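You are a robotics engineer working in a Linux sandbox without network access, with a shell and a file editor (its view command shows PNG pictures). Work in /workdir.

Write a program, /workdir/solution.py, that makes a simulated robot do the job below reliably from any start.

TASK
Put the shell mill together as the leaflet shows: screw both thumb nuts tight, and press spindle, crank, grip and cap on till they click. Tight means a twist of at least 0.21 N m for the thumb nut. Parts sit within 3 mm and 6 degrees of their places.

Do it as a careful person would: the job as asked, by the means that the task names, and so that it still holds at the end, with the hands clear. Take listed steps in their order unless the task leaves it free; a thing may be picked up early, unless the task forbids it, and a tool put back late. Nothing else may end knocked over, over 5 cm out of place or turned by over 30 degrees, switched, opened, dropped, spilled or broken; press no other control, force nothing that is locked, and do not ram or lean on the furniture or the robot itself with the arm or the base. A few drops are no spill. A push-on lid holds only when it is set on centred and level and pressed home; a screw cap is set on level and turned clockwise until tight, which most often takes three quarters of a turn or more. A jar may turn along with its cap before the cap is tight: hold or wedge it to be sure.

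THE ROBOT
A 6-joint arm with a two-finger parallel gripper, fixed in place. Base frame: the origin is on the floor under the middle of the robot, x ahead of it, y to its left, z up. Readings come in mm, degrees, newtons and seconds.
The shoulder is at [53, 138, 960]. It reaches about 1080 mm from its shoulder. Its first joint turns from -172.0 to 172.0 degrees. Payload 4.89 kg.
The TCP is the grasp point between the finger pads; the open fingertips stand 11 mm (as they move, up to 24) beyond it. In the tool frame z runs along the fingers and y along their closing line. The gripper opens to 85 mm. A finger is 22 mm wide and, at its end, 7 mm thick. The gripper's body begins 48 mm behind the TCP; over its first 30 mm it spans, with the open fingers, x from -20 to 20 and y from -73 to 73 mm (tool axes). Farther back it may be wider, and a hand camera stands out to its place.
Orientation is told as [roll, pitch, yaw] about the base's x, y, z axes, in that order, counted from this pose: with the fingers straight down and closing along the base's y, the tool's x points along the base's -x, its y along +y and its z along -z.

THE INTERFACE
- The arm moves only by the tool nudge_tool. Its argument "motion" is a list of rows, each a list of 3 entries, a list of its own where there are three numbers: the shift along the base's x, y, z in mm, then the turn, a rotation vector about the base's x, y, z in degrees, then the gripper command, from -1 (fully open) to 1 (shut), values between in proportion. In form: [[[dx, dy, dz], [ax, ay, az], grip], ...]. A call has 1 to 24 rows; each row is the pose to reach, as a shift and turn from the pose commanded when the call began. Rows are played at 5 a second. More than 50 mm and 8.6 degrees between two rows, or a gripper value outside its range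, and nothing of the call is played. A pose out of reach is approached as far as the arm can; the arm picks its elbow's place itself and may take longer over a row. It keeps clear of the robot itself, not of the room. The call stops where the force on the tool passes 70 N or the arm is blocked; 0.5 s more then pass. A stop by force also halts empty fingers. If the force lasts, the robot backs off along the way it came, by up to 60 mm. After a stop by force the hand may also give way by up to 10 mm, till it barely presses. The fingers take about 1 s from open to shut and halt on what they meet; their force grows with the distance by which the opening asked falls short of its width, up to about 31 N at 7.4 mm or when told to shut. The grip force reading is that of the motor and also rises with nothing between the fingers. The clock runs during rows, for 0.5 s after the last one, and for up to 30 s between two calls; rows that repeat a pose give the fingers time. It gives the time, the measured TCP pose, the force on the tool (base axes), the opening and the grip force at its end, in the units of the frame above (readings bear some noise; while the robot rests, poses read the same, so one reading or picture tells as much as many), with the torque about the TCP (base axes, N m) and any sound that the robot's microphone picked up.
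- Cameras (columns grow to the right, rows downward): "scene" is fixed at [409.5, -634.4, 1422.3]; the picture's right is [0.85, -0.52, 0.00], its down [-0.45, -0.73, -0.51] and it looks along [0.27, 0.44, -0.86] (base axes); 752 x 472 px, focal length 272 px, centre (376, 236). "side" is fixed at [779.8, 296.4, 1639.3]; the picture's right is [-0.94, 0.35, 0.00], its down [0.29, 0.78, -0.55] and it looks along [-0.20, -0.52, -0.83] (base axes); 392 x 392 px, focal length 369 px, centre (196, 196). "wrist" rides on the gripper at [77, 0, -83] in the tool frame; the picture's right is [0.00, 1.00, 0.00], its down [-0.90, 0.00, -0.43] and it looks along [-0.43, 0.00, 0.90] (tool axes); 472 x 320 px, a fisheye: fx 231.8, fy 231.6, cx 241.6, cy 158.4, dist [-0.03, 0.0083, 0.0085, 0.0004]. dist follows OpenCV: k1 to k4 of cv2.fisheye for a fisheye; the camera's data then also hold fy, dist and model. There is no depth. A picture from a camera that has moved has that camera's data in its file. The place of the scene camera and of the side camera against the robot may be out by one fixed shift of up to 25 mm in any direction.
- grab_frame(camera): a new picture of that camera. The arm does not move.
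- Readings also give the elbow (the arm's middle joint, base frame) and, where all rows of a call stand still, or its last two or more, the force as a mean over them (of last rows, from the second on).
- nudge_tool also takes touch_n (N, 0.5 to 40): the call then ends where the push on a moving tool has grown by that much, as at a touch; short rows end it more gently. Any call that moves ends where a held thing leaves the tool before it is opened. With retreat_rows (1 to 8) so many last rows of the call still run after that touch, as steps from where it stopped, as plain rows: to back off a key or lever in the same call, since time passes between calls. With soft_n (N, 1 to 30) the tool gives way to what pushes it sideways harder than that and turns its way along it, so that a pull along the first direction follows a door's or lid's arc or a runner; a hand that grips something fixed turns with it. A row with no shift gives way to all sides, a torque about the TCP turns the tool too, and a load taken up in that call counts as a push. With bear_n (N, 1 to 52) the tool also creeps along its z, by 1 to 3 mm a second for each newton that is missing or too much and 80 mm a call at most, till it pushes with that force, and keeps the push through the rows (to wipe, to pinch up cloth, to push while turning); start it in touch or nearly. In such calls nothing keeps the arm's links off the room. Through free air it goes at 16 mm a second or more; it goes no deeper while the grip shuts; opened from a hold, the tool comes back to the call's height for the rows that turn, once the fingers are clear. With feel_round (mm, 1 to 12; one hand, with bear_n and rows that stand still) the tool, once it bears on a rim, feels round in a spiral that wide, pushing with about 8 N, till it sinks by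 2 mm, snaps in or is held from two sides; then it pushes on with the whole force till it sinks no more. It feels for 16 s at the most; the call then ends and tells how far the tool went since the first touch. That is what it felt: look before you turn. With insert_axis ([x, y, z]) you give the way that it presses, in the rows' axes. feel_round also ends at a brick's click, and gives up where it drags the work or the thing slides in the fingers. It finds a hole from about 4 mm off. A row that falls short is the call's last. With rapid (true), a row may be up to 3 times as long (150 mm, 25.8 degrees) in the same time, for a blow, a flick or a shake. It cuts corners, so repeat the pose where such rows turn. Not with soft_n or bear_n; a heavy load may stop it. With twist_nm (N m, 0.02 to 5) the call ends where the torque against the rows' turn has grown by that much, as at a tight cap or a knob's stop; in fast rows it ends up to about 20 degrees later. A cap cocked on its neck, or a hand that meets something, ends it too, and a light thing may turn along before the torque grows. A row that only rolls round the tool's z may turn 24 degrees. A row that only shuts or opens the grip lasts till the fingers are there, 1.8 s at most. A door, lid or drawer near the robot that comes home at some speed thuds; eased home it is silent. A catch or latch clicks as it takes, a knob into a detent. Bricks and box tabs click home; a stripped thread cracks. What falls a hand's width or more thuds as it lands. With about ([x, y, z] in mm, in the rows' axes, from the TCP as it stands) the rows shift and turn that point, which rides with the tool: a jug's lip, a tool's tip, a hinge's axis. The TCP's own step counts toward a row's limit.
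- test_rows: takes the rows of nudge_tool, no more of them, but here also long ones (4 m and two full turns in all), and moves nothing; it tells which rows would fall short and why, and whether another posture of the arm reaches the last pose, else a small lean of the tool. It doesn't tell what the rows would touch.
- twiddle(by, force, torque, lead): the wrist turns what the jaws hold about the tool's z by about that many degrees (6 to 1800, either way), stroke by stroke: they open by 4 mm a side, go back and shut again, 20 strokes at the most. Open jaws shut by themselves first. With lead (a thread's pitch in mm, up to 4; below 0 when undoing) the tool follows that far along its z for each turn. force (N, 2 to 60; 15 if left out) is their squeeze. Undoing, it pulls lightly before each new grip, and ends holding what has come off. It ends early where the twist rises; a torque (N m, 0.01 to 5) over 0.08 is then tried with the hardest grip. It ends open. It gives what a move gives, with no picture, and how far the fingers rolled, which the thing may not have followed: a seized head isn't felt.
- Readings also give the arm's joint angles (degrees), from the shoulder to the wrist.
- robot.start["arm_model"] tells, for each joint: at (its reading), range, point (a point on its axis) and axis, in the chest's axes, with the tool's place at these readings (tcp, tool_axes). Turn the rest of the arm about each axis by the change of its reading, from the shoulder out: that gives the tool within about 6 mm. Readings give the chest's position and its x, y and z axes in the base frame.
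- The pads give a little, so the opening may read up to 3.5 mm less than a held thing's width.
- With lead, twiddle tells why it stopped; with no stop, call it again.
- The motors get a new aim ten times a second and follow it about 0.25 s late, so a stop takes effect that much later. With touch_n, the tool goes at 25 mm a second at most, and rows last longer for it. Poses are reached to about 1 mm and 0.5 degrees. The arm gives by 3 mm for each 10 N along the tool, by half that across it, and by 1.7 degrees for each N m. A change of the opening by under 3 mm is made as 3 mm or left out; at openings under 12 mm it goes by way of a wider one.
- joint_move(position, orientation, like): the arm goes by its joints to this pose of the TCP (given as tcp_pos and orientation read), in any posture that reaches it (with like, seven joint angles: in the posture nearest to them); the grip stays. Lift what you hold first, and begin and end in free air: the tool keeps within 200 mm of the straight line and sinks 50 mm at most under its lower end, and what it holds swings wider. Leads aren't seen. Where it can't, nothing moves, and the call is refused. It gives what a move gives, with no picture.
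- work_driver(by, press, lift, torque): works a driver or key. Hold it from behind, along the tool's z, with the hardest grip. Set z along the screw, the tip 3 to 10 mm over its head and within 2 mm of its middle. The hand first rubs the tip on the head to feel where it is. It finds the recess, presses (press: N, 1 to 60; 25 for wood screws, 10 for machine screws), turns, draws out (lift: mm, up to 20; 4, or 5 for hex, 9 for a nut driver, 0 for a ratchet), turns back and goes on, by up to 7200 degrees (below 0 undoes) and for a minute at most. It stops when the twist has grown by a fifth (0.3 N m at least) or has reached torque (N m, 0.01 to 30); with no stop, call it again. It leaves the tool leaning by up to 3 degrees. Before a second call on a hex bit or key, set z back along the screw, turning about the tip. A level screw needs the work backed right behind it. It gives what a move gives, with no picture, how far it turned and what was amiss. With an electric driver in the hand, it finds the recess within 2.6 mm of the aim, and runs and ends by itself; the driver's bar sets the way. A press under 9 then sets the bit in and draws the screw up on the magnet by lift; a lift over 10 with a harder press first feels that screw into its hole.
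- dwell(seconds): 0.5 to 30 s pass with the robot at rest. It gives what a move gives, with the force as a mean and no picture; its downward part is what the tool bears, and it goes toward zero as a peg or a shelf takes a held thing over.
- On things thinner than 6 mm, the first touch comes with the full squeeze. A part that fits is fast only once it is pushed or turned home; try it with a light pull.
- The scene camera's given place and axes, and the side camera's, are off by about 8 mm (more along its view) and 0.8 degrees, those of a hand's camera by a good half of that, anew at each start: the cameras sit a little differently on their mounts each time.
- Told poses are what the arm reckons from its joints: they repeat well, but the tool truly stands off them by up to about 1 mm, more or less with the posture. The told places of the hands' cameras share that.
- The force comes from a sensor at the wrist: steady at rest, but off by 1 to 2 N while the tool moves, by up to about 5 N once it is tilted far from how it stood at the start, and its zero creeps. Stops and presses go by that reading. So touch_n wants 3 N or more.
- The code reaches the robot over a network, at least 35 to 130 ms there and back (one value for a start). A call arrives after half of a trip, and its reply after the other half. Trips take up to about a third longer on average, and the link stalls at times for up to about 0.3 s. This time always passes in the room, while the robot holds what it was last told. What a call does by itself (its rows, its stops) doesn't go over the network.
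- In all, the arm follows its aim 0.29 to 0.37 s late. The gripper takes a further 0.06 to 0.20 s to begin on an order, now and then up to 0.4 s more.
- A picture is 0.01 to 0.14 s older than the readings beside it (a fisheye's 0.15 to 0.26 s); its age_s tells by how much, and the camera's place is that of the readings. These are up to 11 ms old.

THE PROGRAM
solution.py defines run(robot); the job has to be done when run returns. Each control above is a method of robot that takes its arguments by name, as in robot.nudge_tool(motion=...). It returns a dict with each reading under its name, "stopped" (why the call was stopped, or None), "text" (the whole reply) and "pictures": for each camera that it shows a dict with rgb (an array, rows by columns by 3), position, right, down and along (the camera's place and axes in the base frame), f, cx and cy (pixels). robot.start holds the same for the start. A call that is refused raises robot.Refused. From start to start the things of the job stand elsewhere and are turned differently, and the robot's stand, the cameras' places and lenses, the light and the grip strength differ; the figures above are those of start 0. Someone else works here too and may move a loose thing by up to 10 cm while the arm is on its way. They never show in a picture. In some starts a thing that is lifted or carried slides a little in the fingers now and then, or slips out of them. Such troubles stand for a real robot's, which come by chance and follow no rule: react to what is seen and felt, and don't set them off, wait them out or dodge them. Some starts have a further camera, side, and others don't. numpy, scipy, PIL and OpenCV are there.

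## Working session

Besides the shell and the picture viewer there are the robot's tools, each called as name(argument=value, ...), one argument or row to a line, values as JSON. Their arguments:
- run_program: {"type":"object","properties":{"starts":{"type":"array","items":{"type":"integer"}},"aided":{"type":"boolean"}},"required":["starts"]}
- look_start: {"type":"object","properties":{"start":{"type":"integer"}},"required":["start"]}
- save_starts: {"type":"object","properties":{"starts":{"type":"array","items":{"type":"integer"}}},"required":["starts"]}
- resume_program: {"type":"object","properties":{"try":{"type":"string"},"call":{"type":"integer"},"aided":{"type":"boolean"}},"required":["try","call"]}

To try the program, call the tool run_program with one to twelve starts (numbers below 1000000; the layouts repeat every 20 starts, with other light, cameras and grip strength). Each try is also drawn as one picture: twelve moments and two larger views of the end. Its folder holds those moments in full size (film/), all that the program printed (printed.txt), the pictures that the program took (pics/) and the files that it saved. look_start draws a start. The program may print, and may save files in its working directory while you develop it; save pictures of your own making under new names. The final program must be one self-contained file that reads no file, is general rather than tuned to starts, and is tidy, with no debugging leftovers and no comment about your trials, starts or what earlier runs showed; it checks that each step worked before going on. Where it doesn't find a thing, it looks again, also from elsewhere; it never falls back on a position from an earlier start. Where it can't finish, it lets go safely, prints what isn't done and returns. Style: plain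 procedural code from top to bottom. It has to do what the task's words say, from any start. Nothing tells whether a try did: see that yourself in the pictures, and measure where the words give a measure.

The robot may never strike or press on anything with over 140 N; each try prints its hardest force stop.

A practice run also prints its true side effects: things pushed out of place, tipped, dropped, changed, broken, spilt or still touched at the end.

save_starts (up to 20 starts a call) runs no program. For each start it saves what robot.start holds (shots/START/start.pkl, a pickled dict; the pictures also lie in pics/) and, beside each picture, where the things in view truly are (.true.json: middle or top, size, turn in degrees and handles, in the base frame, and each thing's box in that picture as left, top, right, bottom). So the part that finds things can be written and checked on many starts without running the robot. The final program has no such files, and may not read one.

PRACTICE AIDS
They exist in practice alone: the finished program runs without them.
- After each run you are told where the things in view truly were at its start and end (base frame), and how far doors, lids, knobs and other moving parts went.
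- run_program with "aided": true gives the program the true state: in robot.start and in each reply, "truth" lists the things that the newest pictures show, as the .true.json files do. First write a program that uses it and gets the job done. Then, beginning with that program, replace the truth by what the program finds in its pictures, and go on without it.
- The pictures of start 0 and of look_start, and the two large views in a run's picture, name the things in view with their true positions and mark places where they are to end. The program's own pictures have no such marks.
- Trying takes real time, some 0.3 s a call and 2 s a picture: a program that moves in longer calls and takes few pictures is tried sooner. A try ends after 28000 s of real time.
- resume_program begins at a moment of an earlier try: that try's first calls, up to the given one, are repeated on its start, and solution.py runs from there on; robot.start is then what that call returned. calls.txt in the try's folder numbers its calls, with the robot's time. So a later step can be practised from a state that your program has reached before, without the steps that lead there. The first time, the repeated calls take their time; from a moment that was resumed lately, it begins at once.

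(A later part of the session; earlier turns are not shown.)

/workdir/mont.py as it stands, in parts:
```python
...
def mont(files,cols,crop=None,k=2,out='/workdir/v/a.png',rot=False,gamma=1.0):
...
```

```bash
cd /workdir && cat src/g_look.py src/h_handle.py dev.py main_dev.py
```

```text
# ---------------------------------------------------------------- looking round

def find_board():
    """Finds the board, the mill on it and the leaflet behind it."""
    views = [make_view(picture) for picture in W.robot.start['pictures'].values()]
    W.fixed = W.clutter = np.full(CELLS, 300, np.float32)
    for attempt in range(3):
        W.site, _ = search(views, board_marks([25]), np.eye(4), (100, -800, 600, -200), (900, 800, 900, 20), 30 + 40 * attempt)
        near = [look(camera_pose(apply(W.site, (x + 50 * attempt, y, 0)), 90, pitch, 440 / np.sin(np.radians(pitch))))
                for x, y, pitch in ((-90, -60, 75), (60, 160, 48))]
        W.site, _ = search(near, board_marks([7, 18]), W.site, (-40, -40, -40, -5), (40, 40, 40, 5))
        W.site, board_share = fit(BOARD_SHAPE, W.site, near, (20, 20, 20, 0.01, 0.01, 3), reaches=(4, 3, 2, 1.5))
        W.mill, mill_share = fit(MILL, W.site, near, (20, 20, 5, 0.01, 0.01, 5))
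        say('board', W.site[:3, 3], heading(W.site[:3, 0]), board_share, mill_share)
        if board_share > 0.35 and mill_share > 0.35:
            break
        views += near
    else:
        raise Trouble('the board with the mill was not found')
    bare = apply(W.site, list(product(range(-300, 301, 20), range(-170, -90, 20), [0])))
    colours = [view.image[tuple(project(view, bare)[in_picture(view, project(view, bare))].astype(int).T[::-1])] for view in near]
    W.white = np.log(np.median(np.vstack(colours), 0) + 6)
    leaflet, _ = search(near, leaflet_marks(), W.site, (-250, 170, -BOARD_THICK, -30), (250, 450, -BOARD_THICK, 30), 8)
    W.leaflet, _ = fit(LEAFLET, leaflet, near, (15, 15, 0.01, 0.01, 0.01, 5), reaches=(8, 6, 4, 3, 2))
    map_fixtures()
    W.clutter = np.full(CELLS, 150, np.float32)
    new_part('mill', W.mill, 'mill').seat = np.eye(4)
    return near


def map_fixtures():
    plan, (half, deep, high) = floor_plan(), LEAFLET.size / [2, 2, 1]
    x, y, _ = np.abs(np.moveaxis(apply(inv(W.leaflet) @ W.site, plan), 2, 0))
    tent = np.where(x < half + 10, high * (1 - np.maximum(y - 10, 0) / deep), 0) - BOARD_THICK
    W.fixed = np.maximum(plan[..., 2], tent).astype(np.float32)


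def measure_mill(overviews):
    """Looks at the mill from six sides, to learn its place and how the hand camera sits."""
    sides = ((180, 70), (150, 45), (90, 40), (30, 45), (0, 70), (90, 90))
    views = [look(camera_pose(apply(W.mill, (0, 0, 100)), yaw, pitch, 235)) for yaw, pitch in sides]
    share = calibrate(views, (12, 10, 8, 6, 4, 3, 2, 1.5, 1.5))
    say('cal', share, desc(W.mill), W.mount[:3, 3], rotvec(W.mount), W.bias)
    if share < 0.45:
        raise Trouble('the mill could not be measured')
    for view in overviews:
        view.pose = view.told @ W.mount
    board = shift(z=W.mill[2, 3] - W.site[2, 3]) @ W.site
    W.site, _ = fit(BOARD_SHAPE, board, overviews, (5, 5, 0.01, 0.01, 0.01, 1), reaches=(3, 2, 1.5))
    say('site', desc(W.mill))
    place_mill(W.mill)
    map_fixtures()


def place_mill(pose):
    W.mill = pose
    for part in W.parts:
        if part.seat is not None:
            part.pose = pose @ part.seat


def built(but=None):
    """The shapes and poses of the mill and of what is on it."""
    return [(SHAPES[part.kind], part.pose) for part in W.parts if part.seat is not None and part.name != but]


def follow_mill(views):
    """Corrects the mill's place from views of it; gives the share of its edges found."""
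    screens = built(but='mill') + ([(SHAPES[W.held.kind], views[0].tool @ W.in_hand)] if W.held else [])
    pose, share = fit(MILL, W.mill, views, (3, 3, 0.01, 0.01, 0.01, 2), screens=screens)
    doubtful = len(views) == 1 and norm((pose - W.mill)[:3, 3]) > 1.5 and shown('mill', W.mill, views[0], screens) > 0.5 * share
    say('mill', desc(pose), doubtful, round(share, 2))
    if share > 0.4 and not doubtful:
        place_mill(pose)
    return share


def survey():
    """Passes over the whole table and finds all the parts that are not on the mill yet."""
    W.surveys += 1
    way, y = (1, -50) if W.surveys % 2 else (-1, -30 - 45 * (W.surveys // 2 % 2))
    views = []
    for x in range(-480, 301, 130):
        pose = W.site @ shift(way * (x + 77), y, 227) @ hand(90 - 90 * way)
        wide = cv2.dilate(height_map(), np.ones((9, 9), np.uint8))
        views.append(look(shift(z=max(0, 15 - room([pose], hand_points(85), wide)[0])) @ pose, 85))
    near = nearest_views(views, W.mill[:3, 3], 3)
    if follow_mill(near) < 0.4:
        starts = [W.mill @ shift(x, y) @ turn(z=yaw) for x, y in product(range(-112, 113, 28), repeat=2) for yaw in (-8, 0, 8)]
        place_mill(settle('mill', locate('mill', starts, near)[1], near))
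    W.parts = [part for part in W.parts if part.name]
    done = [part.name for part in W.parts]
    find_parts([kind_of(name) for name in ['holder', *PLACES] if name not in done], views)


def dark_end_up(pose, views):
    """The spindle's pose, turned end for end if need be so that its dark end is its upper one."""
    lower, upper = [sum(sample(view, view.image.sum(2), apply(pose, np.outer(heights, UP))).sum() for view in views)
                    for heights in ((6, 10, 14), (128, 132, 136))]
    return pose if upper < lower else pose @ about(SHAPES['spindle'].middle, turn(x=180))


def refit(kind, pose, views, screens):
    """The best pose near a known one, whichever way up the part may lie."""
    aloft = ground_gap(kind, pose) > 6
    for _ in range(2):
        before = inv(W.site) @ pose
        middle, yaw = apply(before, SKINS[kind].mean(0)), heading(before[:3, 2 if kind == 'spindle' else 0])
        others = tumbled(kind, [apply(pose, SHAPES[kind].middle)] * 150) if aloft else lies(kind, middle, yaw)
        pose = locate(kind, [pose, *others], views, screens, aloft)[1]
        if norm(apply(inv(W.site) @ pose - before, SKINS[kind].mean(0))) < 3:
            break
    return dark_end_up(pose, views) if kind == 'spindle' else settle(kind, pose, views)


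def examine(part):
    """Looks at a part from two sides, or more if need be, and fits its pose."""
    kind, shape, views, screens = part.kind, SHAPES[part.kind], [], screens_for(part.kind, part.pose)
    standing = kind == 'spindle' and tilt(part.pose) < 20
    for pitch in (55, 55, 65, 45) if standing else (88, 50, 62, 75):
        views.append(look(viewpoint(apply(part.pose, shape.middle), 150 + 0.6 * max(shape.size), pitch, views, part)))
        if len(views) < 2:
            continue
        if standing:
            pose, _ = fit(shape, part.pose, views, (2, 2, 0.01, 1, 1, 0.01), screens=screens)
        else:
            pose = refit(kind, part.pose, views[-3:], screens)
        shares, gap = [shown(kind, pose, view, screens) for view in views], ground_gap(kind, pose)
        say('examine', kind, desc(pose), np.round(shares, 2), 'gap', round(gap, 1), miss(kind, pose), draw_all(kind, views, pose), keep_views('ex', part, views))
        rests = abs(gap) < 4 or (gap > 0 and len(views) > 2)
        if rests and min(shares[-2:]) > 0.4 and np.mean(shares[-3:]) > 0.6 - 0.05 * len(views):
            part.pose = pose
            return
        if max(shares[-2:]) < 0.3 or shares[-1] < 0.12:
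            break
    W.misses.append((kind, apply(part.pose, shape.middle)))
    raise Lost(f'the {kind} is not where it was seen')


def mill_views():
    """Two views from high over the mill, always from the same places."""
    return [look(camera_pose(apply(W.site, (0, 0, 120)), 90, pitch, 270), 85) for pitch in (58, 90)]


def changes(old, new):
    """How surely each pixel differs between two views from one place (0 to 1)."""
    before, after, near = light(old), light(new), np.ones((3, 3))
    excess = np.maximum(0, np.maximum(after - cv2.dilate(before, near), cv2.erode(before, near) - after))
    return np.clip(cv2.GaussianBlur(np.minimum(norm(excess * [1, 2, 2], axis=2), 0.4), (0, 0), 1.5) / 0.25 - 0.2, 0, 1)


def find_fallen(part):
    """Looks for a fallen part on and round the mill, where the views of that have changed; tells whether it is there."""
    kind, shape, views = part.kind, SHAPES[part.kind], mill_views()
    layers = [changes(old, new) for old, new in zip(W.before, views)]
    points = W.random.choice(SKINS[kind], 60)

    def changed(places):
        return sum(weight * sample(view, layer, places) for weight, view, layer in zip((0.4, 0.6), views, layers))

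    def cover(poses):
        return changed(points @ np.swapaxes(poses[:, :3, :3], 1, 2) + poses[:, None, :3, 3]).mean(1)

    spots = apply(W.mill, list(product(range(-130, 131, 5), range(-130, 131, 5), range(5, 215, 6))))
    odds = changed(spots) ** 8
    say('fallen odds', kind, odds.sum(), keep_views('fallen', part, views))
    if odds.sum() < 0.5:
        return False
    poses = tumbled(kind, W.random.choice(spots, 300, p=odds / odds.sum()))
    for size in np.linspace(1, 0.2, 40):
        steps = size * W.random.normal(size=(len(poses), 6))
        tries = poses @ np.array([shift(*5 * step[:3]) @ about(shape.middle, turn(*8 * step[3:])) for step in steps])
        poses = np.where((cover(tries) > cover(poses))[:, None, None], tries, poses)
    value, pose, share = locate(kind, poses[np.argsort(-cover(poses))[:200]], views, built(), aloft=True)
    say('fallen', kind, desc(pose), round(value), round(share, 2), cover(pose[None]), miss(kind, pose), draw_all('fallen_' + kind, views, pose))
    if share < 0.4 or cover(pose[None])[0] < 0.3:
        return False
    W.parts = [other for other in W.parts if other is not part] + [part]
    part.pose, part.name, part.seat = pose, None, None
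    return True


def shown(kind, pose, view, screens=()):
    """The share of a part's edges that a view shows at this pose."""
    return fit(SHAPES[kind], pose, [view], (0.1, 0.1, 0.1, 0.1, 0.1, 0.1), reaches=(2,), screens=screens)[1]


# ---------------------------------------------------------------- taking and setting down

LARGE = ('drawer', 'hopper', 'bar', 'crank')  # one view tells well how these sit in the hand


def seen_in_hand(view):
    """The held part's pose in the tool's frame as one view shows it, and the share of its edges found."""
    reaches = (12, 9, 6, 4, 3, 2, 1.5) if W.held.kind in LARGE else (6, 4, 3, 2, 1.5, 1.5)
    pose, share = fit(SHAPES[W.held.kind], view.tool @ W.in_hand, [view], (3, 1, 2, 2, 4, 1), view.tool, reaches, built())
    say('in hand', W.held.kind, *in_hand_report(view, pose, share))
    return inv(view.tool) @ pose, share


def take(part, grasp, opening):
    """Grips a part and lifts it."""
    kind, goal = part.kind, part.pose @ grasp.swing @ grasp.pose
    say('take', kind, grasp.point, grasp.yaw, round(180 - tilt(grasp.pose)), 'hand tilt', round(180 - tilt(goal)), opening, round(grasp.cost, 1))
    view = look(goal @ shift(z=-45), opening)
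    pose, share = fit(SHAPES[kind], part.pose, [view], (2, 2, 0.2, 0.5, 0.5, 2), screens=screens_for(kind, part.pose))
    say('still there', round(share, 2), (pose - part.pose)[:3, 3])
    if share < 0.35 or norm(apply(pose - part.pose, grasp.point)) > 3:
        raise Trouble(f'the {kind} has moved')
    move(goal @ shift(z=-8), 5, touch_n=8) or move(goal, 3, rest=1, touch_n=6)
    blocked = norm((W.tool - goal)[:3, 3]) > 2.5
    if not blocked:
        set_opening(0)
    if blocked or not max(grasp.width - 7, 1.5) < W.width < grasp.width + 5:
        let_go(opening)
        raise Trouble(f'the {kind} could not be gripped')
    view = snap()
    W.held, W.grasp, W.in_hand = part, grasp, inv(view.tool) @ part.pose @ grasp.swing
    W.in_hand = shift(y=-apply(W.in_hand, grasp.point)[1]) @ W.in_hand
    W.first_seen = seen_in_hand(view)
    gap = ground_gap(kind, part.pose)
    if move(shift(z=215 - gap) @ W.aim, 6, rest=1, soft_n=2.5) if gap > 30 else move(shift(z=40) @ W.aim, 6, rest=1):
        raise Trouble(f'the {kind} did not come up')


def follow_held(view):
    """Corrects how the held part sits in the hand; gives up the hold if that has changed much."""
    (first, first_share), (now, share) = W.first_seen, seen_in_hand(view)
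    middle = SHAPES[W.held.kind].middle
    changes = [max(norm(apply(now - before, middle)) / 2.2, norm(rotvec(now @ inv(before))) / 4) for before in (W.in_hand, first)]
    say('slid', round(min(changes) * 2.2, 1), 0, round(first_share, 2), round(share, 2))
    if share < 0.55 * first_share:
        raise Trouble(f'the {W.held.kind} has slid in the fingers')
    if W.held.kind in LARGE or (share > 0.8 and changes[0] > 0.8):
        W.in_hand = now
    elif W.held.kind != 'spindle' and min(changes) > 1:
        W.in_hand = now if changes[0] < changes[1] else now @ inv(first) @ W.in_hand
    W.first_seen = now, share


def tool_for(pose):
    """Where the tool is when the held part is at this pose."""
    return pose @ inv(W.in_hand)


def let_go(opening, back=30):
    if W.held:
        W.held.pose, W.held = W.tool @ W.in_hand, None
    set_opening(opening)
    move(W.aim @ shift(z=-back), 6, rest=1)


def in_drawer_lane(points):
    """Which points of the base frame lie in the way along which the drawer goes in."""
    x, y, z = np.moveaxis(apply(inv(W.mill), points), -1, 0)
    return (np.abs(x) < 62) & (y > -208) & (y < -70) & (z > 8)


def free_spots():
    """A map of the distance to the nearest thing or edge, and the roomiest spots on the board."""
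    plan = floor_plan()
    lane = cv2.dilate(in_drawer_lane(apply(shift(z=20) @ W.site, plan)).astype(np.uint8), np.ones((15, 15))) > 0
    lane &= not any(part.name == 'drawer' for part in W.parts)
    heights = height_map()
    near_tall = cv2.dilate((heights > 60).astype(np.uint8), np.ones((31, 31))) > 0
    space = CELL * cv2.distanceTransform(((heights == 0) & (plan[..., 2] == 0) & ~lane & ~near_tall).astype(np.uint8), cv2.DIST_L2, 3)
    spots = plan[::8, ::8].reshape(-1, 3)
    worth = np.minimum(space[cells(spots)], 60) - 0.04 * norm(spots - apply(inv(W.site), W.tool[:3, 3]), axis=1)
    return space, spots[np.argsort(-np.where(space[cells(spots)] > 12, worth, -1e3))[:50]]


def set_down():
    """Stands the held part on a free spot of the board, as near to upright (the spindle to flat) as the hand allows."""
    part, points = W.held, SKINS[W.held.kind]
    widths, (space, spots), heights = (W.width, W.width + 7), free_spots(), height_map()
    axis = np.array([1, 0, 0]) if part.kind in ('bar', 'crank') else unit(W.in_hand[1, :3] * [1, 1, 0])
    wanted = 90 if part.kind == 'spindle' else 0
    ways = [turn(*axis * angle) for angle in sorted(range(-180, 180, 3), key=lambda angle: abs(abs(angle) - wanted))]
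    fingers = np.vstack([hand_points(width) for width in widths])
    for way in ways:
        x, y, _ = apply(way, points.mean(0))
        way = shift(-x, -y, -apply(way, points)[:, 2].min()) @ way
        if tilt(tool_for(way)) < 112 or np.any(apply(tool_for(way), fingers)[:, 2] < np.where(fingers[:, 2] < 2, 5, 0.5)):
            continue
        local = np.array([shift(*spot) @ turn(z=yaw) @ way for spot in spots for yaw in range(0, 360, 30)])
        spare = space[cells(points[::7] @ np.swapaxes(local[:, :3, :3], 1, 2) + local[:, None, :3, 3])].min(1)
        tools = tool_for(W.site @ local)
        good = np.flatnonzero(spare > 6)
        good = good[hand_fits(tools[good], widths, heights, 0.3)] if len(good) else good
        if len(good):
            costs = awkwardness(tools[good]) - np.minimum(spare[good], 40) / 4
            costs += np.abs(arm_angles(tools[good])[0] - W.angles).max(1) / 40
            if costs.min() < 100:
                goal = tools[good[costs.argmin()]]
                break
    else:
        raise Trouble(f'there is no room to put the {part.kind} down')
    say('set down', part.kind, desc(goal @ W.in_hand), 'hand tilt', round(180 - tilt(goal)))
    travel(shift(z=25) @ goal)
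    move(shift(z=6) @ goal, 4, touch_n=4) or move(shift(z=-8) @ goal, 1.5, touch_n=3.5)
    let_go(widths[1], 35)
    if tilt(part.pose) < 55 and not wanted:
        level = turn(z=heading(part.pose[:3, 0])) @ shift(*-points.mean(0))
        part.pose = shift(*apply(part.pose, points.mean(0))) @ level
        part.pose = shift(z=-ground_gap(part.kind, part.pose)) @ part.pose


def move_aside(part):
    """Takes a part from where it lies and stands it on a free spot."""
    holds = rank_holds(part, moving_holds(part))
    if not holds:
        raise Trouble(f'the fingers have no room at the {part.kind}')
    take(part, *holds[0])
    set_down()


def fetch(name):
    """Finds the part for a step and takes it in a hold with which it can go on; gives its seat in the mill's frame."""
    kind = kind_of(name)
    loose = [part for part in W.parts if part.kind == kind and not part.name]
    if not loose:
        raise Lost(f'the {kind} was not found')
    part = min(loose, key=lambda one: tilt(one.pose))
    spindle = next((one for one in W.parts if one.name == 'spindle' and kind != 'nut'), None)
    for _ in range(4):
        examine(part)
        heights = height_map(without=spindle)
        for grasp, opening in rank_holds(part, fitting_holds(kind))[:200]:
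            seat = seat_for(name, grasp, heights)
            if seat is not None:
                take(part, grasp, opening)
                return seat
        move_aside(part)
    raise Trouble(f'the {kind} could not be turned the right way up')




# ---------------------------------------------------------------- DEV
import pickle, os, time, traceback
np.set_printoptions(precision=2, suppress=True, linewidth=200)
NAMES = {'mill drawer': 'drawer', 'coil spring': 'spring', 'cone burr': 'cone', 'ring burr': 'ring', 'red hopper': 'hopper', 'bridge bar': 'bar', 'blue spacer': 'spacer', 'mill spindle': 'spindle', 'thumb nut': 'nut', 'crank arm': 'crank', 'crank grip': 'grip', 'spindle cap': 'cap'}
class Proxy:
    def __init__(s, robot): s.r = robot; s.start = robot.start; s.Refused = robot.Refused; s.n = 0; s.spent = {}; s.t0 = time.time(); s.truth = robot.start.get('truth', []); s.log = open('log.txt', 'w')
    def __getattr__(s, name):
        f = getattr(s.r, name)
        def call(**k):
            t0 = time.time(); r = f(**k); s.n += 1; s.spent[name] = s.spent.get(name, 0) + time.time() - t0
            if 'truth' in r: s.truth = r['truth']
            if 'tcp_pos' in r:
                known = ('time', 'tcp_pos', 'orientation', 'contact_force', 'torque', 'width', 'grasp_force', 'joint angles', 'elbow', 'joints allow', 'chest', 'mean force', 'truth')
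                extra = [l for l in r['text'].split('\n') if not l.startswith(known)]
                p = apply(inv(W.site), np.array(r['tcp_pos']) + W.bias) if hasattr(W, 'site') else r['tcp_pos']
                F = np.array(r['contact_force']) @ W.site[:3, :3] if hasattr(W, 'site') else 0
                print(s.n, name, len(k.get('motion', [])), {a: b for a, b in k.items() if a != 'motion'}, 't', r['time'], 'p', np.round(p, 1), 'F', np.round(F, 1), 'T', r['torque'], 'w', r['width'], r['grasp_force'], ' | '.join(extra), file=s.log, flush=True)
            else: print(s.n, name, k if name != 'test_rows' else r['text'], file=s.log, flush=True)
            return r
        return call
def say(*a):
    print('   #', *a, file=W.robot.log, flush=True)
def desc(pose, frame=None):
    T = inv(W.site if frame is None else frame) @ pose
    return f'{np.round(T[:3, 3], 1)} ax {np.round(np.degrees(np.arcsin(np.clip(T[:2, 2], -1, 1))), 1)} tilt {tilt(T):.1f} yaw {heading(T[:3, 0]):.1f}'
def true_pose(kind=None):
    return [(NAMES[t['name']], np.round(apply(inv(W.site), t['centre']), 1).tolist(), t['tilt'], t['yaw']) for t in W.robot.truth if t['name'] in NAMES and kind in (None, NAMES[t['name']])]
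def keep(tag):
    pickle.dump({k: v for k, v in vars(W).items() if k not in ('robot', 'before')}, open(f'state_{tag}.pkl', 'wb')); say('KEEP', tag, 'sim', W.reply['time'], 'real', round(time.time() - W.robot.t0), {k: round(v) for k, v in W.robot.spent.items()}, 'cpu', round(time.process_time())); return ''
def restore(robot, run, tag, n):
    import glob
    vars(W).update(pickle.load(open(glob.glob(f"/workdir/runs/{run:03d}_*/state_{tag}.pkl" if isinstance(run, int) else f"/workdir/runs/{run}/state_{tag}.pkl")[0], 'rb'))); W.robot = Proxy(robot); W.robot.n = n
def draw(name, view, items, size=400):
    P = [project(view, outline(s, T, view)[0]) for s, T in items]
    uv = project(view, apply(items[0][1], items[0][0].corners)); c = (uv.max(0) + uv.min(0)) / 2; k = size / ((uv.max(0) - uv.min(0)).max() + 30)
    A = np.array([[-k, 0, size / 2 + k * c[0]], [0, -k, size / 2 + k * c[1]]])
    im = cv2.warpAffine((255 * (view.image / 255) ** .65).astype(np.uint8), A, (size, size), flags=cv2.INTER_CUBIC)[:, :, ::-1].copy()
    for uv, col in zip(P, ((0, 255, 0), (255, 255, 0), (255, 0, 255))):
        for p in uv @ A[:, :2].T + A[:, 2]: cv2.circle(im, (int(p[0] * 8), int(p[1] * 8)), 8, col, -1, cv2.LINE_AA, 3)
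    if name: cv2.imwrite(f'd{W.robot.n:03d}_{name}.png', im)
    return im

def miss(kind, pose):
    ts = [t for t in getattr(W.robot, 'truth', []) if NAMES.get(t['name']) == kind]
    if not ts: return ''
    m = apply(pose, SHAPES[kind].middle); t = min(ts, key=lambda t: norm(m - t['centre']))
    return f"TRUTH-off {np.round((t['centre'] - m) @ W.site[:3, :3], 1)} tilt {t['tilt']}"
def draw_all(name, views, pose):
    shape = SHAPES[name.split('_')[-1]]
    cv2.imwrite(f'd{W.robot.n:03d}_{name}.jpg', np.hstack([draw(None, v, [(shape, pose)], 220) for v in views[-2:]])); return ''
def in_hand_report(view, pose, share):
    k = W.held.kind; now = inv(view.tool) @ pose; draw_all('hand_' + k, [view], pose)
    return np.round(apply(now - W.in_hand, SHAPES[k].middle), 1), np.round(rotvec(now @ inv(W.in_hand)), 1), round(share, 2), miss(k, view.tool @ W.in_hand)
def keep_views(tag, part, views):
    if tag == 'ex' and not W.fallen: return ''
    slim = lambda vs: [(v.lens, v.hand) for v in vs]
    pickle.dump(dict(W={k: v for k, v in vars(W).items() if k not in ('robot', 'before', 'reply')}, part=part, before=slim(W.before), views=slim(views), truth=W.robot.truth), open(f'k{W.robot.n:03d}_{tag}_{part.kind}.pkl', 'wb')); return ''
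def run(robot):
    begin(Proxy(robot))
    steps = list(PLACES)
    try:
        measure_mill(find_board())
        survey(); keep('survey')
        build(steps)
        travel(W.site @ shift(0, -120, 330) @ hand(90), 85)
        print('ALL DONE')
    except Exception as e:
        say('FAILED', traceback.format_exc()); print('FAILED', repr(e), steps[:1])
```

```bash
cd /workdir && cat lg.sh; grep -n '#' runs/026_start65/log.txt | cut -c1-230 | sed -n 1,200p | tail -75
```

```text
#!/bin/bash
# lg.sh run[_startS] from to [width]
f=$(ls -d /workdir/runs/$(printf %03d ${1%%_*})_start${1#*_} 2>/dev/null || ls -d /workdir/runs/$(printf %03d ${1%%_*})_* | head -1)
awk -v a=$2 -v b=$3 '$1 ~ /^[0-9]+$/ {n=$1} n>=a && n<=b' $f/log.txt | grep -v grab_frame | sed 's/nudge_tool //; s/{} //; s/the force on the tool changed by as much as was asked/TOUCH/; s/; the commanded pose now lies on the row.s line, as far along as the tool got//; s/  */ /g' | cut -c1-${4:-260}
5:   # board [ 479.48 -320.65  746.01] -134.52715166396013 0.8004594070790872 0.747257815725199
18:   # cal 0.7498856314950291 [1.8 4.5 4.1] ax [0. 0.] tilt 0.0 yaw -0.1 [2.27 1.35 0.91] [-0.32 -0.21  0.01] [0.42 0.48 0.05]
19:   # site [1.1 0.5 0. ] ax [ 0. -0.] tilt 0.0 yaw -0.0
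34:   # mill [0.9 0.3 0. ] ax [ 0. -0.] tilt 0.0 yaw -0.2 False 0.72
35:   # found drawer [-349.3  -79.    -1.6] ax [-8.5  0.6] tilt 8.5 yaw -100.5 102
36:   # found hopper [339.9  42.3   0. ] ax [0.3 0.4] tilt 0.5 yaw -3.4 84
37:   # found bar [160.5 -75.7   0.7] ax [0.3 1. ] tilt 1.0 yaw 175.3 130
38:   # found crank [ 115.8 -136.2   -0.1] ax [-0.2  5.6] tilt 5.6 yaw 0.1 77
39:   # found nut [292.3 -53.    0.4] ax [-1.   1.4] tilt 1.7 yaw 0.5 36
40:   # found nut [342.1 -66.   -2.4] ax [52.1 -0.9] tilt 52.1 yaw 4.8 24
41:   # found holder [-139.7   41.3    0.4] ax [-0.3  0.2] tilt 0.3 yaw 89.6 52
42:   # found grip [ 339.  -213.6   -1.3] ax [-22.5  48.6] tilt 57.3 yaw 144.9 17
43:   # found spacer [ 242.9 -116.3   -0.6] ax [-0.1 -2.3] tilt 2.3 yaw 4.2 34
44:   # found cap [-295.1   91.3    0.8] ax [ 1.1 -0.4] tilt 1.2 yaw 3.3 21
45:   # found ring [-374.9   89.6   -9.9] ax [0.4 0.3] tilt 0.5 yaw -6.0 44
46:   # found cone [ -30.2 -146.8    0.6] ax [-0.2 -0.8] tilt 0.8 yaw 7.6 38
47:   # found spring [-128.2 -200.2   -9.6] ax [ 5.6 11.4] tilt 12.7 yaw -1.6 17
56:   # examine cone [ -31.2 -145.8    0. ] ax [-0. -0.] tilt 0.0 yaw -0.4 [0.71 0.78] gap 0.0 TRUTH-off [ 0.5 -0.9 -0.3] tilt 0  
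57:   # take cone [ 0.  0. 24.] 90 0 hand tilt 0 33 0.2
60:   # still there 0.76 [-0.37 -0.46  0.01]
65:   # in hand cone [ 0.3 -0.3 -0.9] [-0.2  0.1  0. ] 0.7 TRUTH-off [ 0.8 -0.9 -0.3] tilt 0
67:   # set down cone [-143. -131.   -0.] ax [-0. -0.] tilt 0.0 yaw 0.0 hand tilt 0
77:   # examine drawer [-349.2  -78.4   -1.4] ax [-9.   0.1] tilt 9.0 yaw -100.2 [0.64 0.7 ] gap 0.0 TRUTH-off [ 0.1  0.2 -0.5] tilt 9  
78:   # take drawer [  0. -40.  50.] 180 0 hand tilt 9 24 0
81:   # still there 0.73 [ 0.36 -0.3   0.18]
86:   # in hand drawer [-0.8 -0.1  0.1] [ 0.2 -0.  -0.2] 0.67 TRUTH-off [ 0.2  0.2 -0.5] tilt 9
90:   # in hand drawer [-1.4 -0.3  0.3] [-0.1  0.3 -0.2] 0.68 TRUTH-off [-0.3 -0.3 -0.9] tilt 0
91:   # slid 0.7 0 0.67 0.68
92:   # mill [-0.3  1.1  0. ] ax [ 0. -0.] tilt 0.0 yaw 0.2 False 0.82
96:   # on drawer 0.2
102:   # drawer short 0.9
107:   # mill [0.8 1.9 0. ] ax [ 0. -0.] tilt 0.0 yaw 0.3 False 0.74
108:   # check drawer 0.65 0.7 1.0 TRUTH-off [ 0.9 -1.3 -0.1] tilt 0 
113:   # KEEP drawer sim 180.2 real 462 {'nudge_tool': 171, 'grab_frame': 58} cpu 58
114:   # DONE drawer 
123:   # examine spindle [-138.2   42.2    0. ] ax [-0.2 -0.2] tilt 0.2 yaw 89.7 [0.87 0.9 ] gap 0.0 TRUTH-off [ 0.7 -0.6 -0.2] tilt 0  
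124:   # take spindle [  0.   0. 120.] 0 0 hand tilt 0 26 2.4
127:   # still there 0.88 [ 0.05 -0.26  0.  ]
132:   # in hand spindle [ 1.7 -0.3  1. ] [-0.1  3.6 -0. ] 0.55 TRUTH-off [ 0.5 -1.3 -0.2] tilt 0
136:   # in hand spindle [-0.3 -0.4 -0.3] [-0.   0.7 -0. ] 0.69 TRUTH-off [-0.  -0.8  0.3] tilt 0
137:   # slid 0.5 0 0.55 0.69
138:   # mill [1.4 0.5 0. ] ax [ 0. -0.] tilt 0.0 yaw 0.0 True 0.77
141:   # sink False 4.1 [-1.04  0.24 -0.79]
143:   # sink True 2.2 [-0.91 -0.27 -0.17]
145:   # sink True 2.2 [-0.74 -0.96  6.03]
148:   # on spindle -2.3
153:   # mill [1.2 0.7 0. ] ax [ 0. -0.] tilt 0.0 yaw 0.1 False 0.73
154:   # check spindle 0.64 1.1 1.0 TRUTH-off [ 0.1 -0.5  0.9] tilt 0 
159:   # KEEP spindle sim 232.3 real 545 {'nudge_tool': 237, 'grab_frame': 72} cpu 61
160:   # DONE spindle 
169:   # examine spring [-128.2 -197.     2.6] ax [-0.5  2.3] tilt 2.4 yaw -19.8 [0.7  0.45] gap 2.2 TRUTH-off [  0.4  -0.9 -12.7] tilt 0  
170:   # take spring [0. 0. 6.] 120 33 hand tilt 35 32 6.2
173:   # still there 0.73 [ 0.1  -0.28 -0.01]
179:   # TROUBLE Trouble('the spring could not be gripped')
184:   # examine spring [-128.  -197.1    1.5] ax [-2.3  3.7] tilt 4.4 yaw 16.1 [0.72 0.51] gap 0.9 TRUTH-off [  0.3  -1.  -11.6] tilt 0  
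185:   # take spring [0. 0. 6.] 90 33 hand tilt 37 32 6.2
188:   # still there 0.78 [-0.08  0.16 -0.01]
194:   # TROUBLE Trouble('the spring could not be gripped')
199:   # examine spring [-128.  -197.2    1.7] ax [1.4 3. ] tilt 3.3 yaw 8.9 [0.74 0.5 ] gap 1.3 TRUTH-off [ -0.   -0.8 -11.9] tilt 0  
200:   # take spring [0. 0. 6.] 90 33 hand tilt 36 32 6.2
203:   # still there 0.75 [-0.13  0.02 -0.01]
209:   # TROUBLE Trouble('the spring could not be gripped')
214:   # examine spring [-128.1 -197.1    1.7] ax [0.6 2.9] tilt 3.0 yaw 18.2 [0.73 0.5 ] gap 1.3 TRUTH-off [  0.2  -0.9 -11.9] tilt 0  
215:   # take spring [0. 0. 6.] 75 33 hand tilt 36 32 6.2
218:   # still there 0.72 [-0.26 -0.06 -0.01]
224:   # TROUBLE Trouble('the spring could not be gripped')
229:   # examine spring [-127.9 -196.8    0.7] ax [-2.   2.5] tilt 3.2 yaw 28.7 [0.71 0.51] gap 0.2 TRUTH-off [  0.2  -1.2 -10.8] tilt 0  
230:   # take spring [0. 0. 6.] 75 33 hand tilt 36 32 6.2
233:   # still there 0.78 [-0.44  0.55 -0.01]
239:   # TROUBLE Trouble('the spring could not be gripped')
244:   # examine spring [-127.7 -196.9    0.8] ax [-1.2  3.9] tilt 4.0 yaw 11.0 [0.66 0.53] gap 0.2 TRUTH-off [ -0.1  -1.2 -10.9] tilt 0  
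245:   # take spring [0. 0. 6.] 90 33 hand tilt 37 32 6.2
248:   # still there 0.8 [ 0.1   0.5  -0.01]
254:   # FAILED Traceback (most recent call last):
```

```bash
cd /workdir && grep -n '#' runs/026_start61/log.txt | cut -c1-230 | grep -n -E 'found|DONE|TROUBLE|examine nut|take nut|FAILED' ; ls runs/026_start61/ | grep nut | head -30
```

```text
5:35:   # found drawer [-375.3  -23.4   -3.9] ax [-4.6 -1.5] tilt 4.9 yaw 112.4 66
6:36:   # found hopper [208.6  47.6   1.1] ax [0.2 0.3] tilt 0.4 yaw 1.0 92
7:37:   # found bar [176.8 -65.2   0.2] ax [-0.2 -0.1] tilt 0.3 yaw 180.0 169
8:38:   # found crank [ 124.7 -221.2    1.6] ax [ 49.5 -39.6] tilt 97.1 yaw 49.2 59
9:39:   # found nut [271.8 -42.8   1.2] ax [ 0.9 -2.4] tilt 2.6 yaw 15.7 38
10:40:   # found nut [358.9 -21.8 -10.8] ax [-2.7  4.8] tilt 5.5 yaw -9.8 33
11:41:   # found holder [-138.1   39.7    1. ] ax [-0.3  0.4] tilt 0.5 yaw 89.9 58
12:42:   # found grip [ 337.3 -110.9   11.2] ax [-5.3 79.8] tilt 81.3 yaw 110.4 39
13:43:   # found spacer [379.4   8.4  -0.9] ax [-86.8   3. ] tilt 88.8 yaw -106.7 14
14:44:   # found cap [ -43.3 -116.4    0.1] ax [-0.1 -0.8] tilt 0.8 yaw 7.1 31
15:45:   # found ring [-301.1 -179.4    0.9] ax [ 2.4 -0.5] tilt 2.5 yaw -12.0 37
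16:46:   # found cone [-174.9 -137.5   -0. ] ax [-0.7  0. ] tilt 0.7 yaw -1.0 50
17:47:   # found spring [-122.9 -170.7    0.6] ax [-2.4  3.9] tilt 4.6 yaw -10.1 23
35:114:   # DONE drawer 
50:160:   # DONE spindle 
65:204:   # DONE spring 
80:249:   # DONE cone 
95:295:   # DONE ring 
111:342:   # DONE hopper 
127:388:   # DONE bar 
128:397:   # examine nut [357.8 -21.  -10. ] ax [-0. -0.] tilt 0.0 yaw -14.1 [0.76 0.83] gap -0.0 TRUTH-off [ 1.3  0.8 -0.8] tilt 0  
129:398:   # take nut [0.  0.  9.4] 60 20 hand tilt 20 43.4 22.4
131:407:   # TROUBLE Trouble('the nut could not be gripped')
132:412:   # examine nut [273.  -43.6   0.1] ax [-0. -0.] tilt 0.0 yaw 11.5 [0.78 0.71] gap 0.1 TRUTH-off [ 0.5  0.1 -0.9] tilt 0  
133:413:   # take nut [0.  0.  9.4] 30 0 hand tilt 0 43.4 0.2
135:422:   # TROUBLE Trouble('the nut could not be gripped')
136:427:   # examine nut [355.9 -14.7 -10.1] ax [-0. -0.] tilt 0.0 yaw 3.2 [0.84 0.68] gap -0.1 TRUTH-off [ 0.3  0.3 -0.7] tilt 0  
137:428:   # TROUBLE Trouble('the fingers have no room at the nut')
138:433:   # examine nut [356.  -14.8 -10.1] ax [-0. -0.] tilt 0.0 yaw 2.4 [0.86 0.7 ] gap -0.1 TRUTH-off [ 0.3  0.3 -0.7] tilt 0  
139:434:   # TROUBLE Trouble('the fingers have no room at the nut')
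140:439:   # examine nut [355.9 -14.8 -10.1] ax [-0. -0.] tilt 0.0 yaw 6.7 [0.86 0.71] gap -0.1 TRUTH-off [ 0.3  0.3 -0.8] tilt 0  
141:440:   # TROUBLE Trouble('the fingers have no room at the nut')
142:445:   # examine nut [355.8 -14.7 -10. ] ax [-0. -0.] tilt 0.0 yaw 3.8 [0.84 0.71] gap -0.0 TRUTH-off [ 0.4  0.3 -0.8] tilt 0  
143:446:   # FAILED Traceback (most recent call last):
d269_nut.jpg
d280_nut.jpg
d291_nut.jpg
d295_nut.jpg
d299_nut.jpg
d303_nut.jpg
```

```bash
cd /workdir && ./lg.sh 26_61 265 292 220; ./lg.sh 26_61 100 112 200 | head -5; ls runs/026_start65 | head -40; cat mont.py
```

```text
266 16 t 552.0 p [359.5 11.2 55.7] F [0.6 0.5 0.2] T [0.11, -0.02, -0.05] w 84.9 0.0 
268 11 t 555.2 p [359.3 -27.9 64.1] F [-0.4 0.7 -1.2] T [0.01, 0.09, -0.02] w 84.9 0.0 
 # examine nut [357.8 -21. -10. ] ax [-0. -0.] tilt 0.0 yaw -14.1 [0.76 0.83] gap -0.0 TRUTH-off [ 1.3 0.8 -0.8] tilt 0 
 # take nut [0. 0. 9.4] 60 20 hand tilt 20 43.4 22.4
270 13 t 562.7 p [369.1 -9.6 67.9] F [ 0.7 0.4 -0.7] T [0.15, -0.04, -0.01] w 43.9 0.1 
 # still there 0.71 [ 0.38 -0.94 -0.01]
272 8 {'touch_n': 8} t 565.2 p [360.5 -18.2 33.2] F [ 0.3 0.4 -0.6] T [0.11, -0.01, 0.02] w 43.9 0.0 
273 4 {'touch_n': 6} t 566.7 p [359.1 -20.2 26. ] F [ 0.7 0.7 -0.6] T [0.17, -0.01, 0.01] w 43.9 0.0 
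274 3 t 568.7 p [360.1 -19.7 29.2] F [ 2.3 -0.6 8.9] T [0.13, 0.01, -0.04] w 0.0 19.3 
275 3 t 571.1 p [360.2 -19.6 29.5] F [ 0.9 0.6 -1. ] T [0.21, -0.05, -0.02] w 43.9 0.1 
276 7 t 573.3 p [365.8 -13.5 54.1] F [ 0.4 -0. -1.6] T [0.13, -0.05, -0.03] w 43.9 0.1 
 # TROUBLE Trouble('the nut could not be gripped')
277 8 t 575.8 p [289.6 -15.1 65.6] F [ 1. 0.4 -0.4] T [0.16, -0.07, -0.06] w 43.9 0.0 
279 12 t 579.2 p [273.3 -49.3 74. ] F [-0.4 0.7 -1.3] T [0.0, 0.09, -0.01] w 43.9 0.1 
 # examine nut [273. -43.6 0.1] ax [-0. -0.] tilt 0.0 yaw 11.5 [0.78 0.71] gap 0.1 TRUTH-off [ 0.5 0.1 -0.9] tilt 0 
 # take nut [0. 0. 9.4] 30 0 hand tilt 0 43.4 0.2
281 13 t 583.9 p [273. -43.1 72.1] F [ 0.1 0.2 -1.2] T [0.02, 0.01, 0.0] w 43.9 0.0 
 # still there 0.77 [0.01 0.36 0.06]
283 8 {'touch_n': 8} t 586.5 p [273. -43. 35.3] F [ 0. 0.3 -0.7] T [0.04, 0.01, 0.01] w 43.9 0.1 
284 4 {'touch_n': 6} t 588.0 p [273. -42.6 27.3] F [ 0.3 0.6 -0.7] T [0.09, 0.02, 0.01] w 43.9 0.0 
285 3 t 590.2 p [273. -42.7 27.4] F [ 0.3 0.4 -0.7] T [0.07, 0.0, 0.01] w 0.0 23.4 
286 3 t 592.4 p [273. -42.7 27.4] F [ 0.1 0.2 -0.6] T [0.03, 0.01, 0.0] w 43.7 0.1 
287 6 t 594.5 p [273.1 -43.2 57.4] F [ 0.1 0.3 -1.3] T [0.06, 0.0, -0.01] w 43.7 0.1 
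 # TROUBLE Trouble('the nut could not be gripped')
288 12 t 597.9 p [390. -21.5 56. ] F [-0.4 0.6 -2.1] T [0.14, -0.02, 0.05] w 43.7 0.0 
290 11 t 601.1 p [350.9 -21.1 64.4] F [ 0.1 0.4 -0.5] T [0.02, 0.02, -0.02] w 43.7 0.0 
 # examine nut [355.9 -14.7 -10.1] ax [-0. -0.] tilt 0.0 yaw 3.2 [0.84 0.68] gap -0.1 TRUTH-off [ 0.3 0.3 -0.7] tilt 0 
 # TROUBLE Trouble('the fingers have no room at the nut')
292 11 t 609.0 p [388.7 -15.4 55.3] F [ 0.1 0.8 -2. ] T [0.22, -0.04, 0.06] w 43.7 0.0 
100 5 {'touch_n': 5} t 227.9 p [ 1.3 0.5 199. ] F [0.4 0.6 0.3] T [0.06, 0.02, 0.01] w 9.9 28.6 stopped in row 4: TOUCH
 # sink True 2.3 [-0.31 0.47 1.06]
101 4 {'bear_n': 22, 'insert_axis': [0, 0, -1]} t 229.5 p [ 1.6 0.6 197.7] F [-0.6 -3.7 18.8] T [0.19, 0.05, 0.01] w 9.9 29.1 heard: snap
102 4 {'bear_n': 30, 'insert_axis': [0, 0, -1]} t 231.0 p [ 1.7 1.1 193.2] F [-1.9 -2.9 22.1] T [0.11, -0.03, 0.0] w 9.9 29.1 
 # on spindle -3.5
calls.txt
d038_cone.jpg
d044_hand_cone.jpg
d054_drawer.jpg
d060_hand_drawer.jpg
d063_hand_drawer.jpg
d075_check_drawer.jpg
d087_spindle.jpg
d093_hand_spindle.jpg
d096_hand_spindle.jpg
d106_check_spindle.jpg
d118_spring.jpg
d129_spring.jpg
d140_spring.jpg
d151_spring.jpg
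d162_spring.jpg
d173_spring.jpg
film
film.png
log.txt
pics
printed.txt
solution.py
state_drawer.pkl
state_spindle.pkl
import cv2,numpy as np,sys
def mont(files,cols,crop=None,k=2,out='/workdir/v/a.png',rot=False,gamma=1.0):
    t=[]
    for f in files:
        im=cv2.imread(f) if isinstance(f,str) else f
        if crop: im=im[crop[1]:crop[3],crop[0]:crop[2]]
        im=cv2.resize(im,None,fx=k,fy=k,interpolation=cv2.INTER_CUBIC)
        if gamma!=1: im=(255*(im/255.)**gamma).astype(np.uint8)
        if rot: im=im[::-1,::-1].copy()
        if isinstance(f,str): cv2.putText(im,f.split('/')[-1][:-4],(3,14),0,.5,(0,255,255),1)
        t.append(im)
    while len(t)%cols: t.append(t[0]*0)
    cv2.imwrite(out,np.vstack([np.hstack(t[i:i+cols]) for i in range(0,len(t),cols)]))
```

```bash
cd /workdir && ls runs/026_start61/pics | tail -22 | tr '\n' ' '; ls runs/026_start65/pics | tail -22 | tr '\n' ' '; python3 -c "
from mont import mont
import glob
mont(sorted(glob.glob('runs/026_start61/d*_nut.jpg'))[:4]+sorted(glob.glob('runs/026_start65/d*_spring.jpg'))[:4],2,k=1.3)
"
```

```text
317_wrist.json 317_wrist.png 319_wrist.json 319_wrist.png 321_wrist.json 321_wrist.png 328_wrist.json 328_wrist.png 331_wrist.json 331_wrist.png 333_wrist.json 333_wrist.png 335_wrist.json 335_wrist.png 337_wrist.json 337_wrist.png 339_wrist.json 339_wrist.png 341_wrist.json 341_wrist.png 344_wrist.json 344_wrist.png 167_wrist.json 167_wrist.png 169_wrist.json 169_wrist.png 177_wrist.json 177_wrist.png 179_wrist.json 179_wrist.png 181_wrist.json 181_wrist.png 189_wrist.json 189_wrist.png 191_wrist.json 191_wrist.png 194_wrist.json 194_wrist.png 201_wrist.json 201_wrist.png 203_wrist.json 203_wrist.png 206_wrist.json 206_wrist.png 
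```

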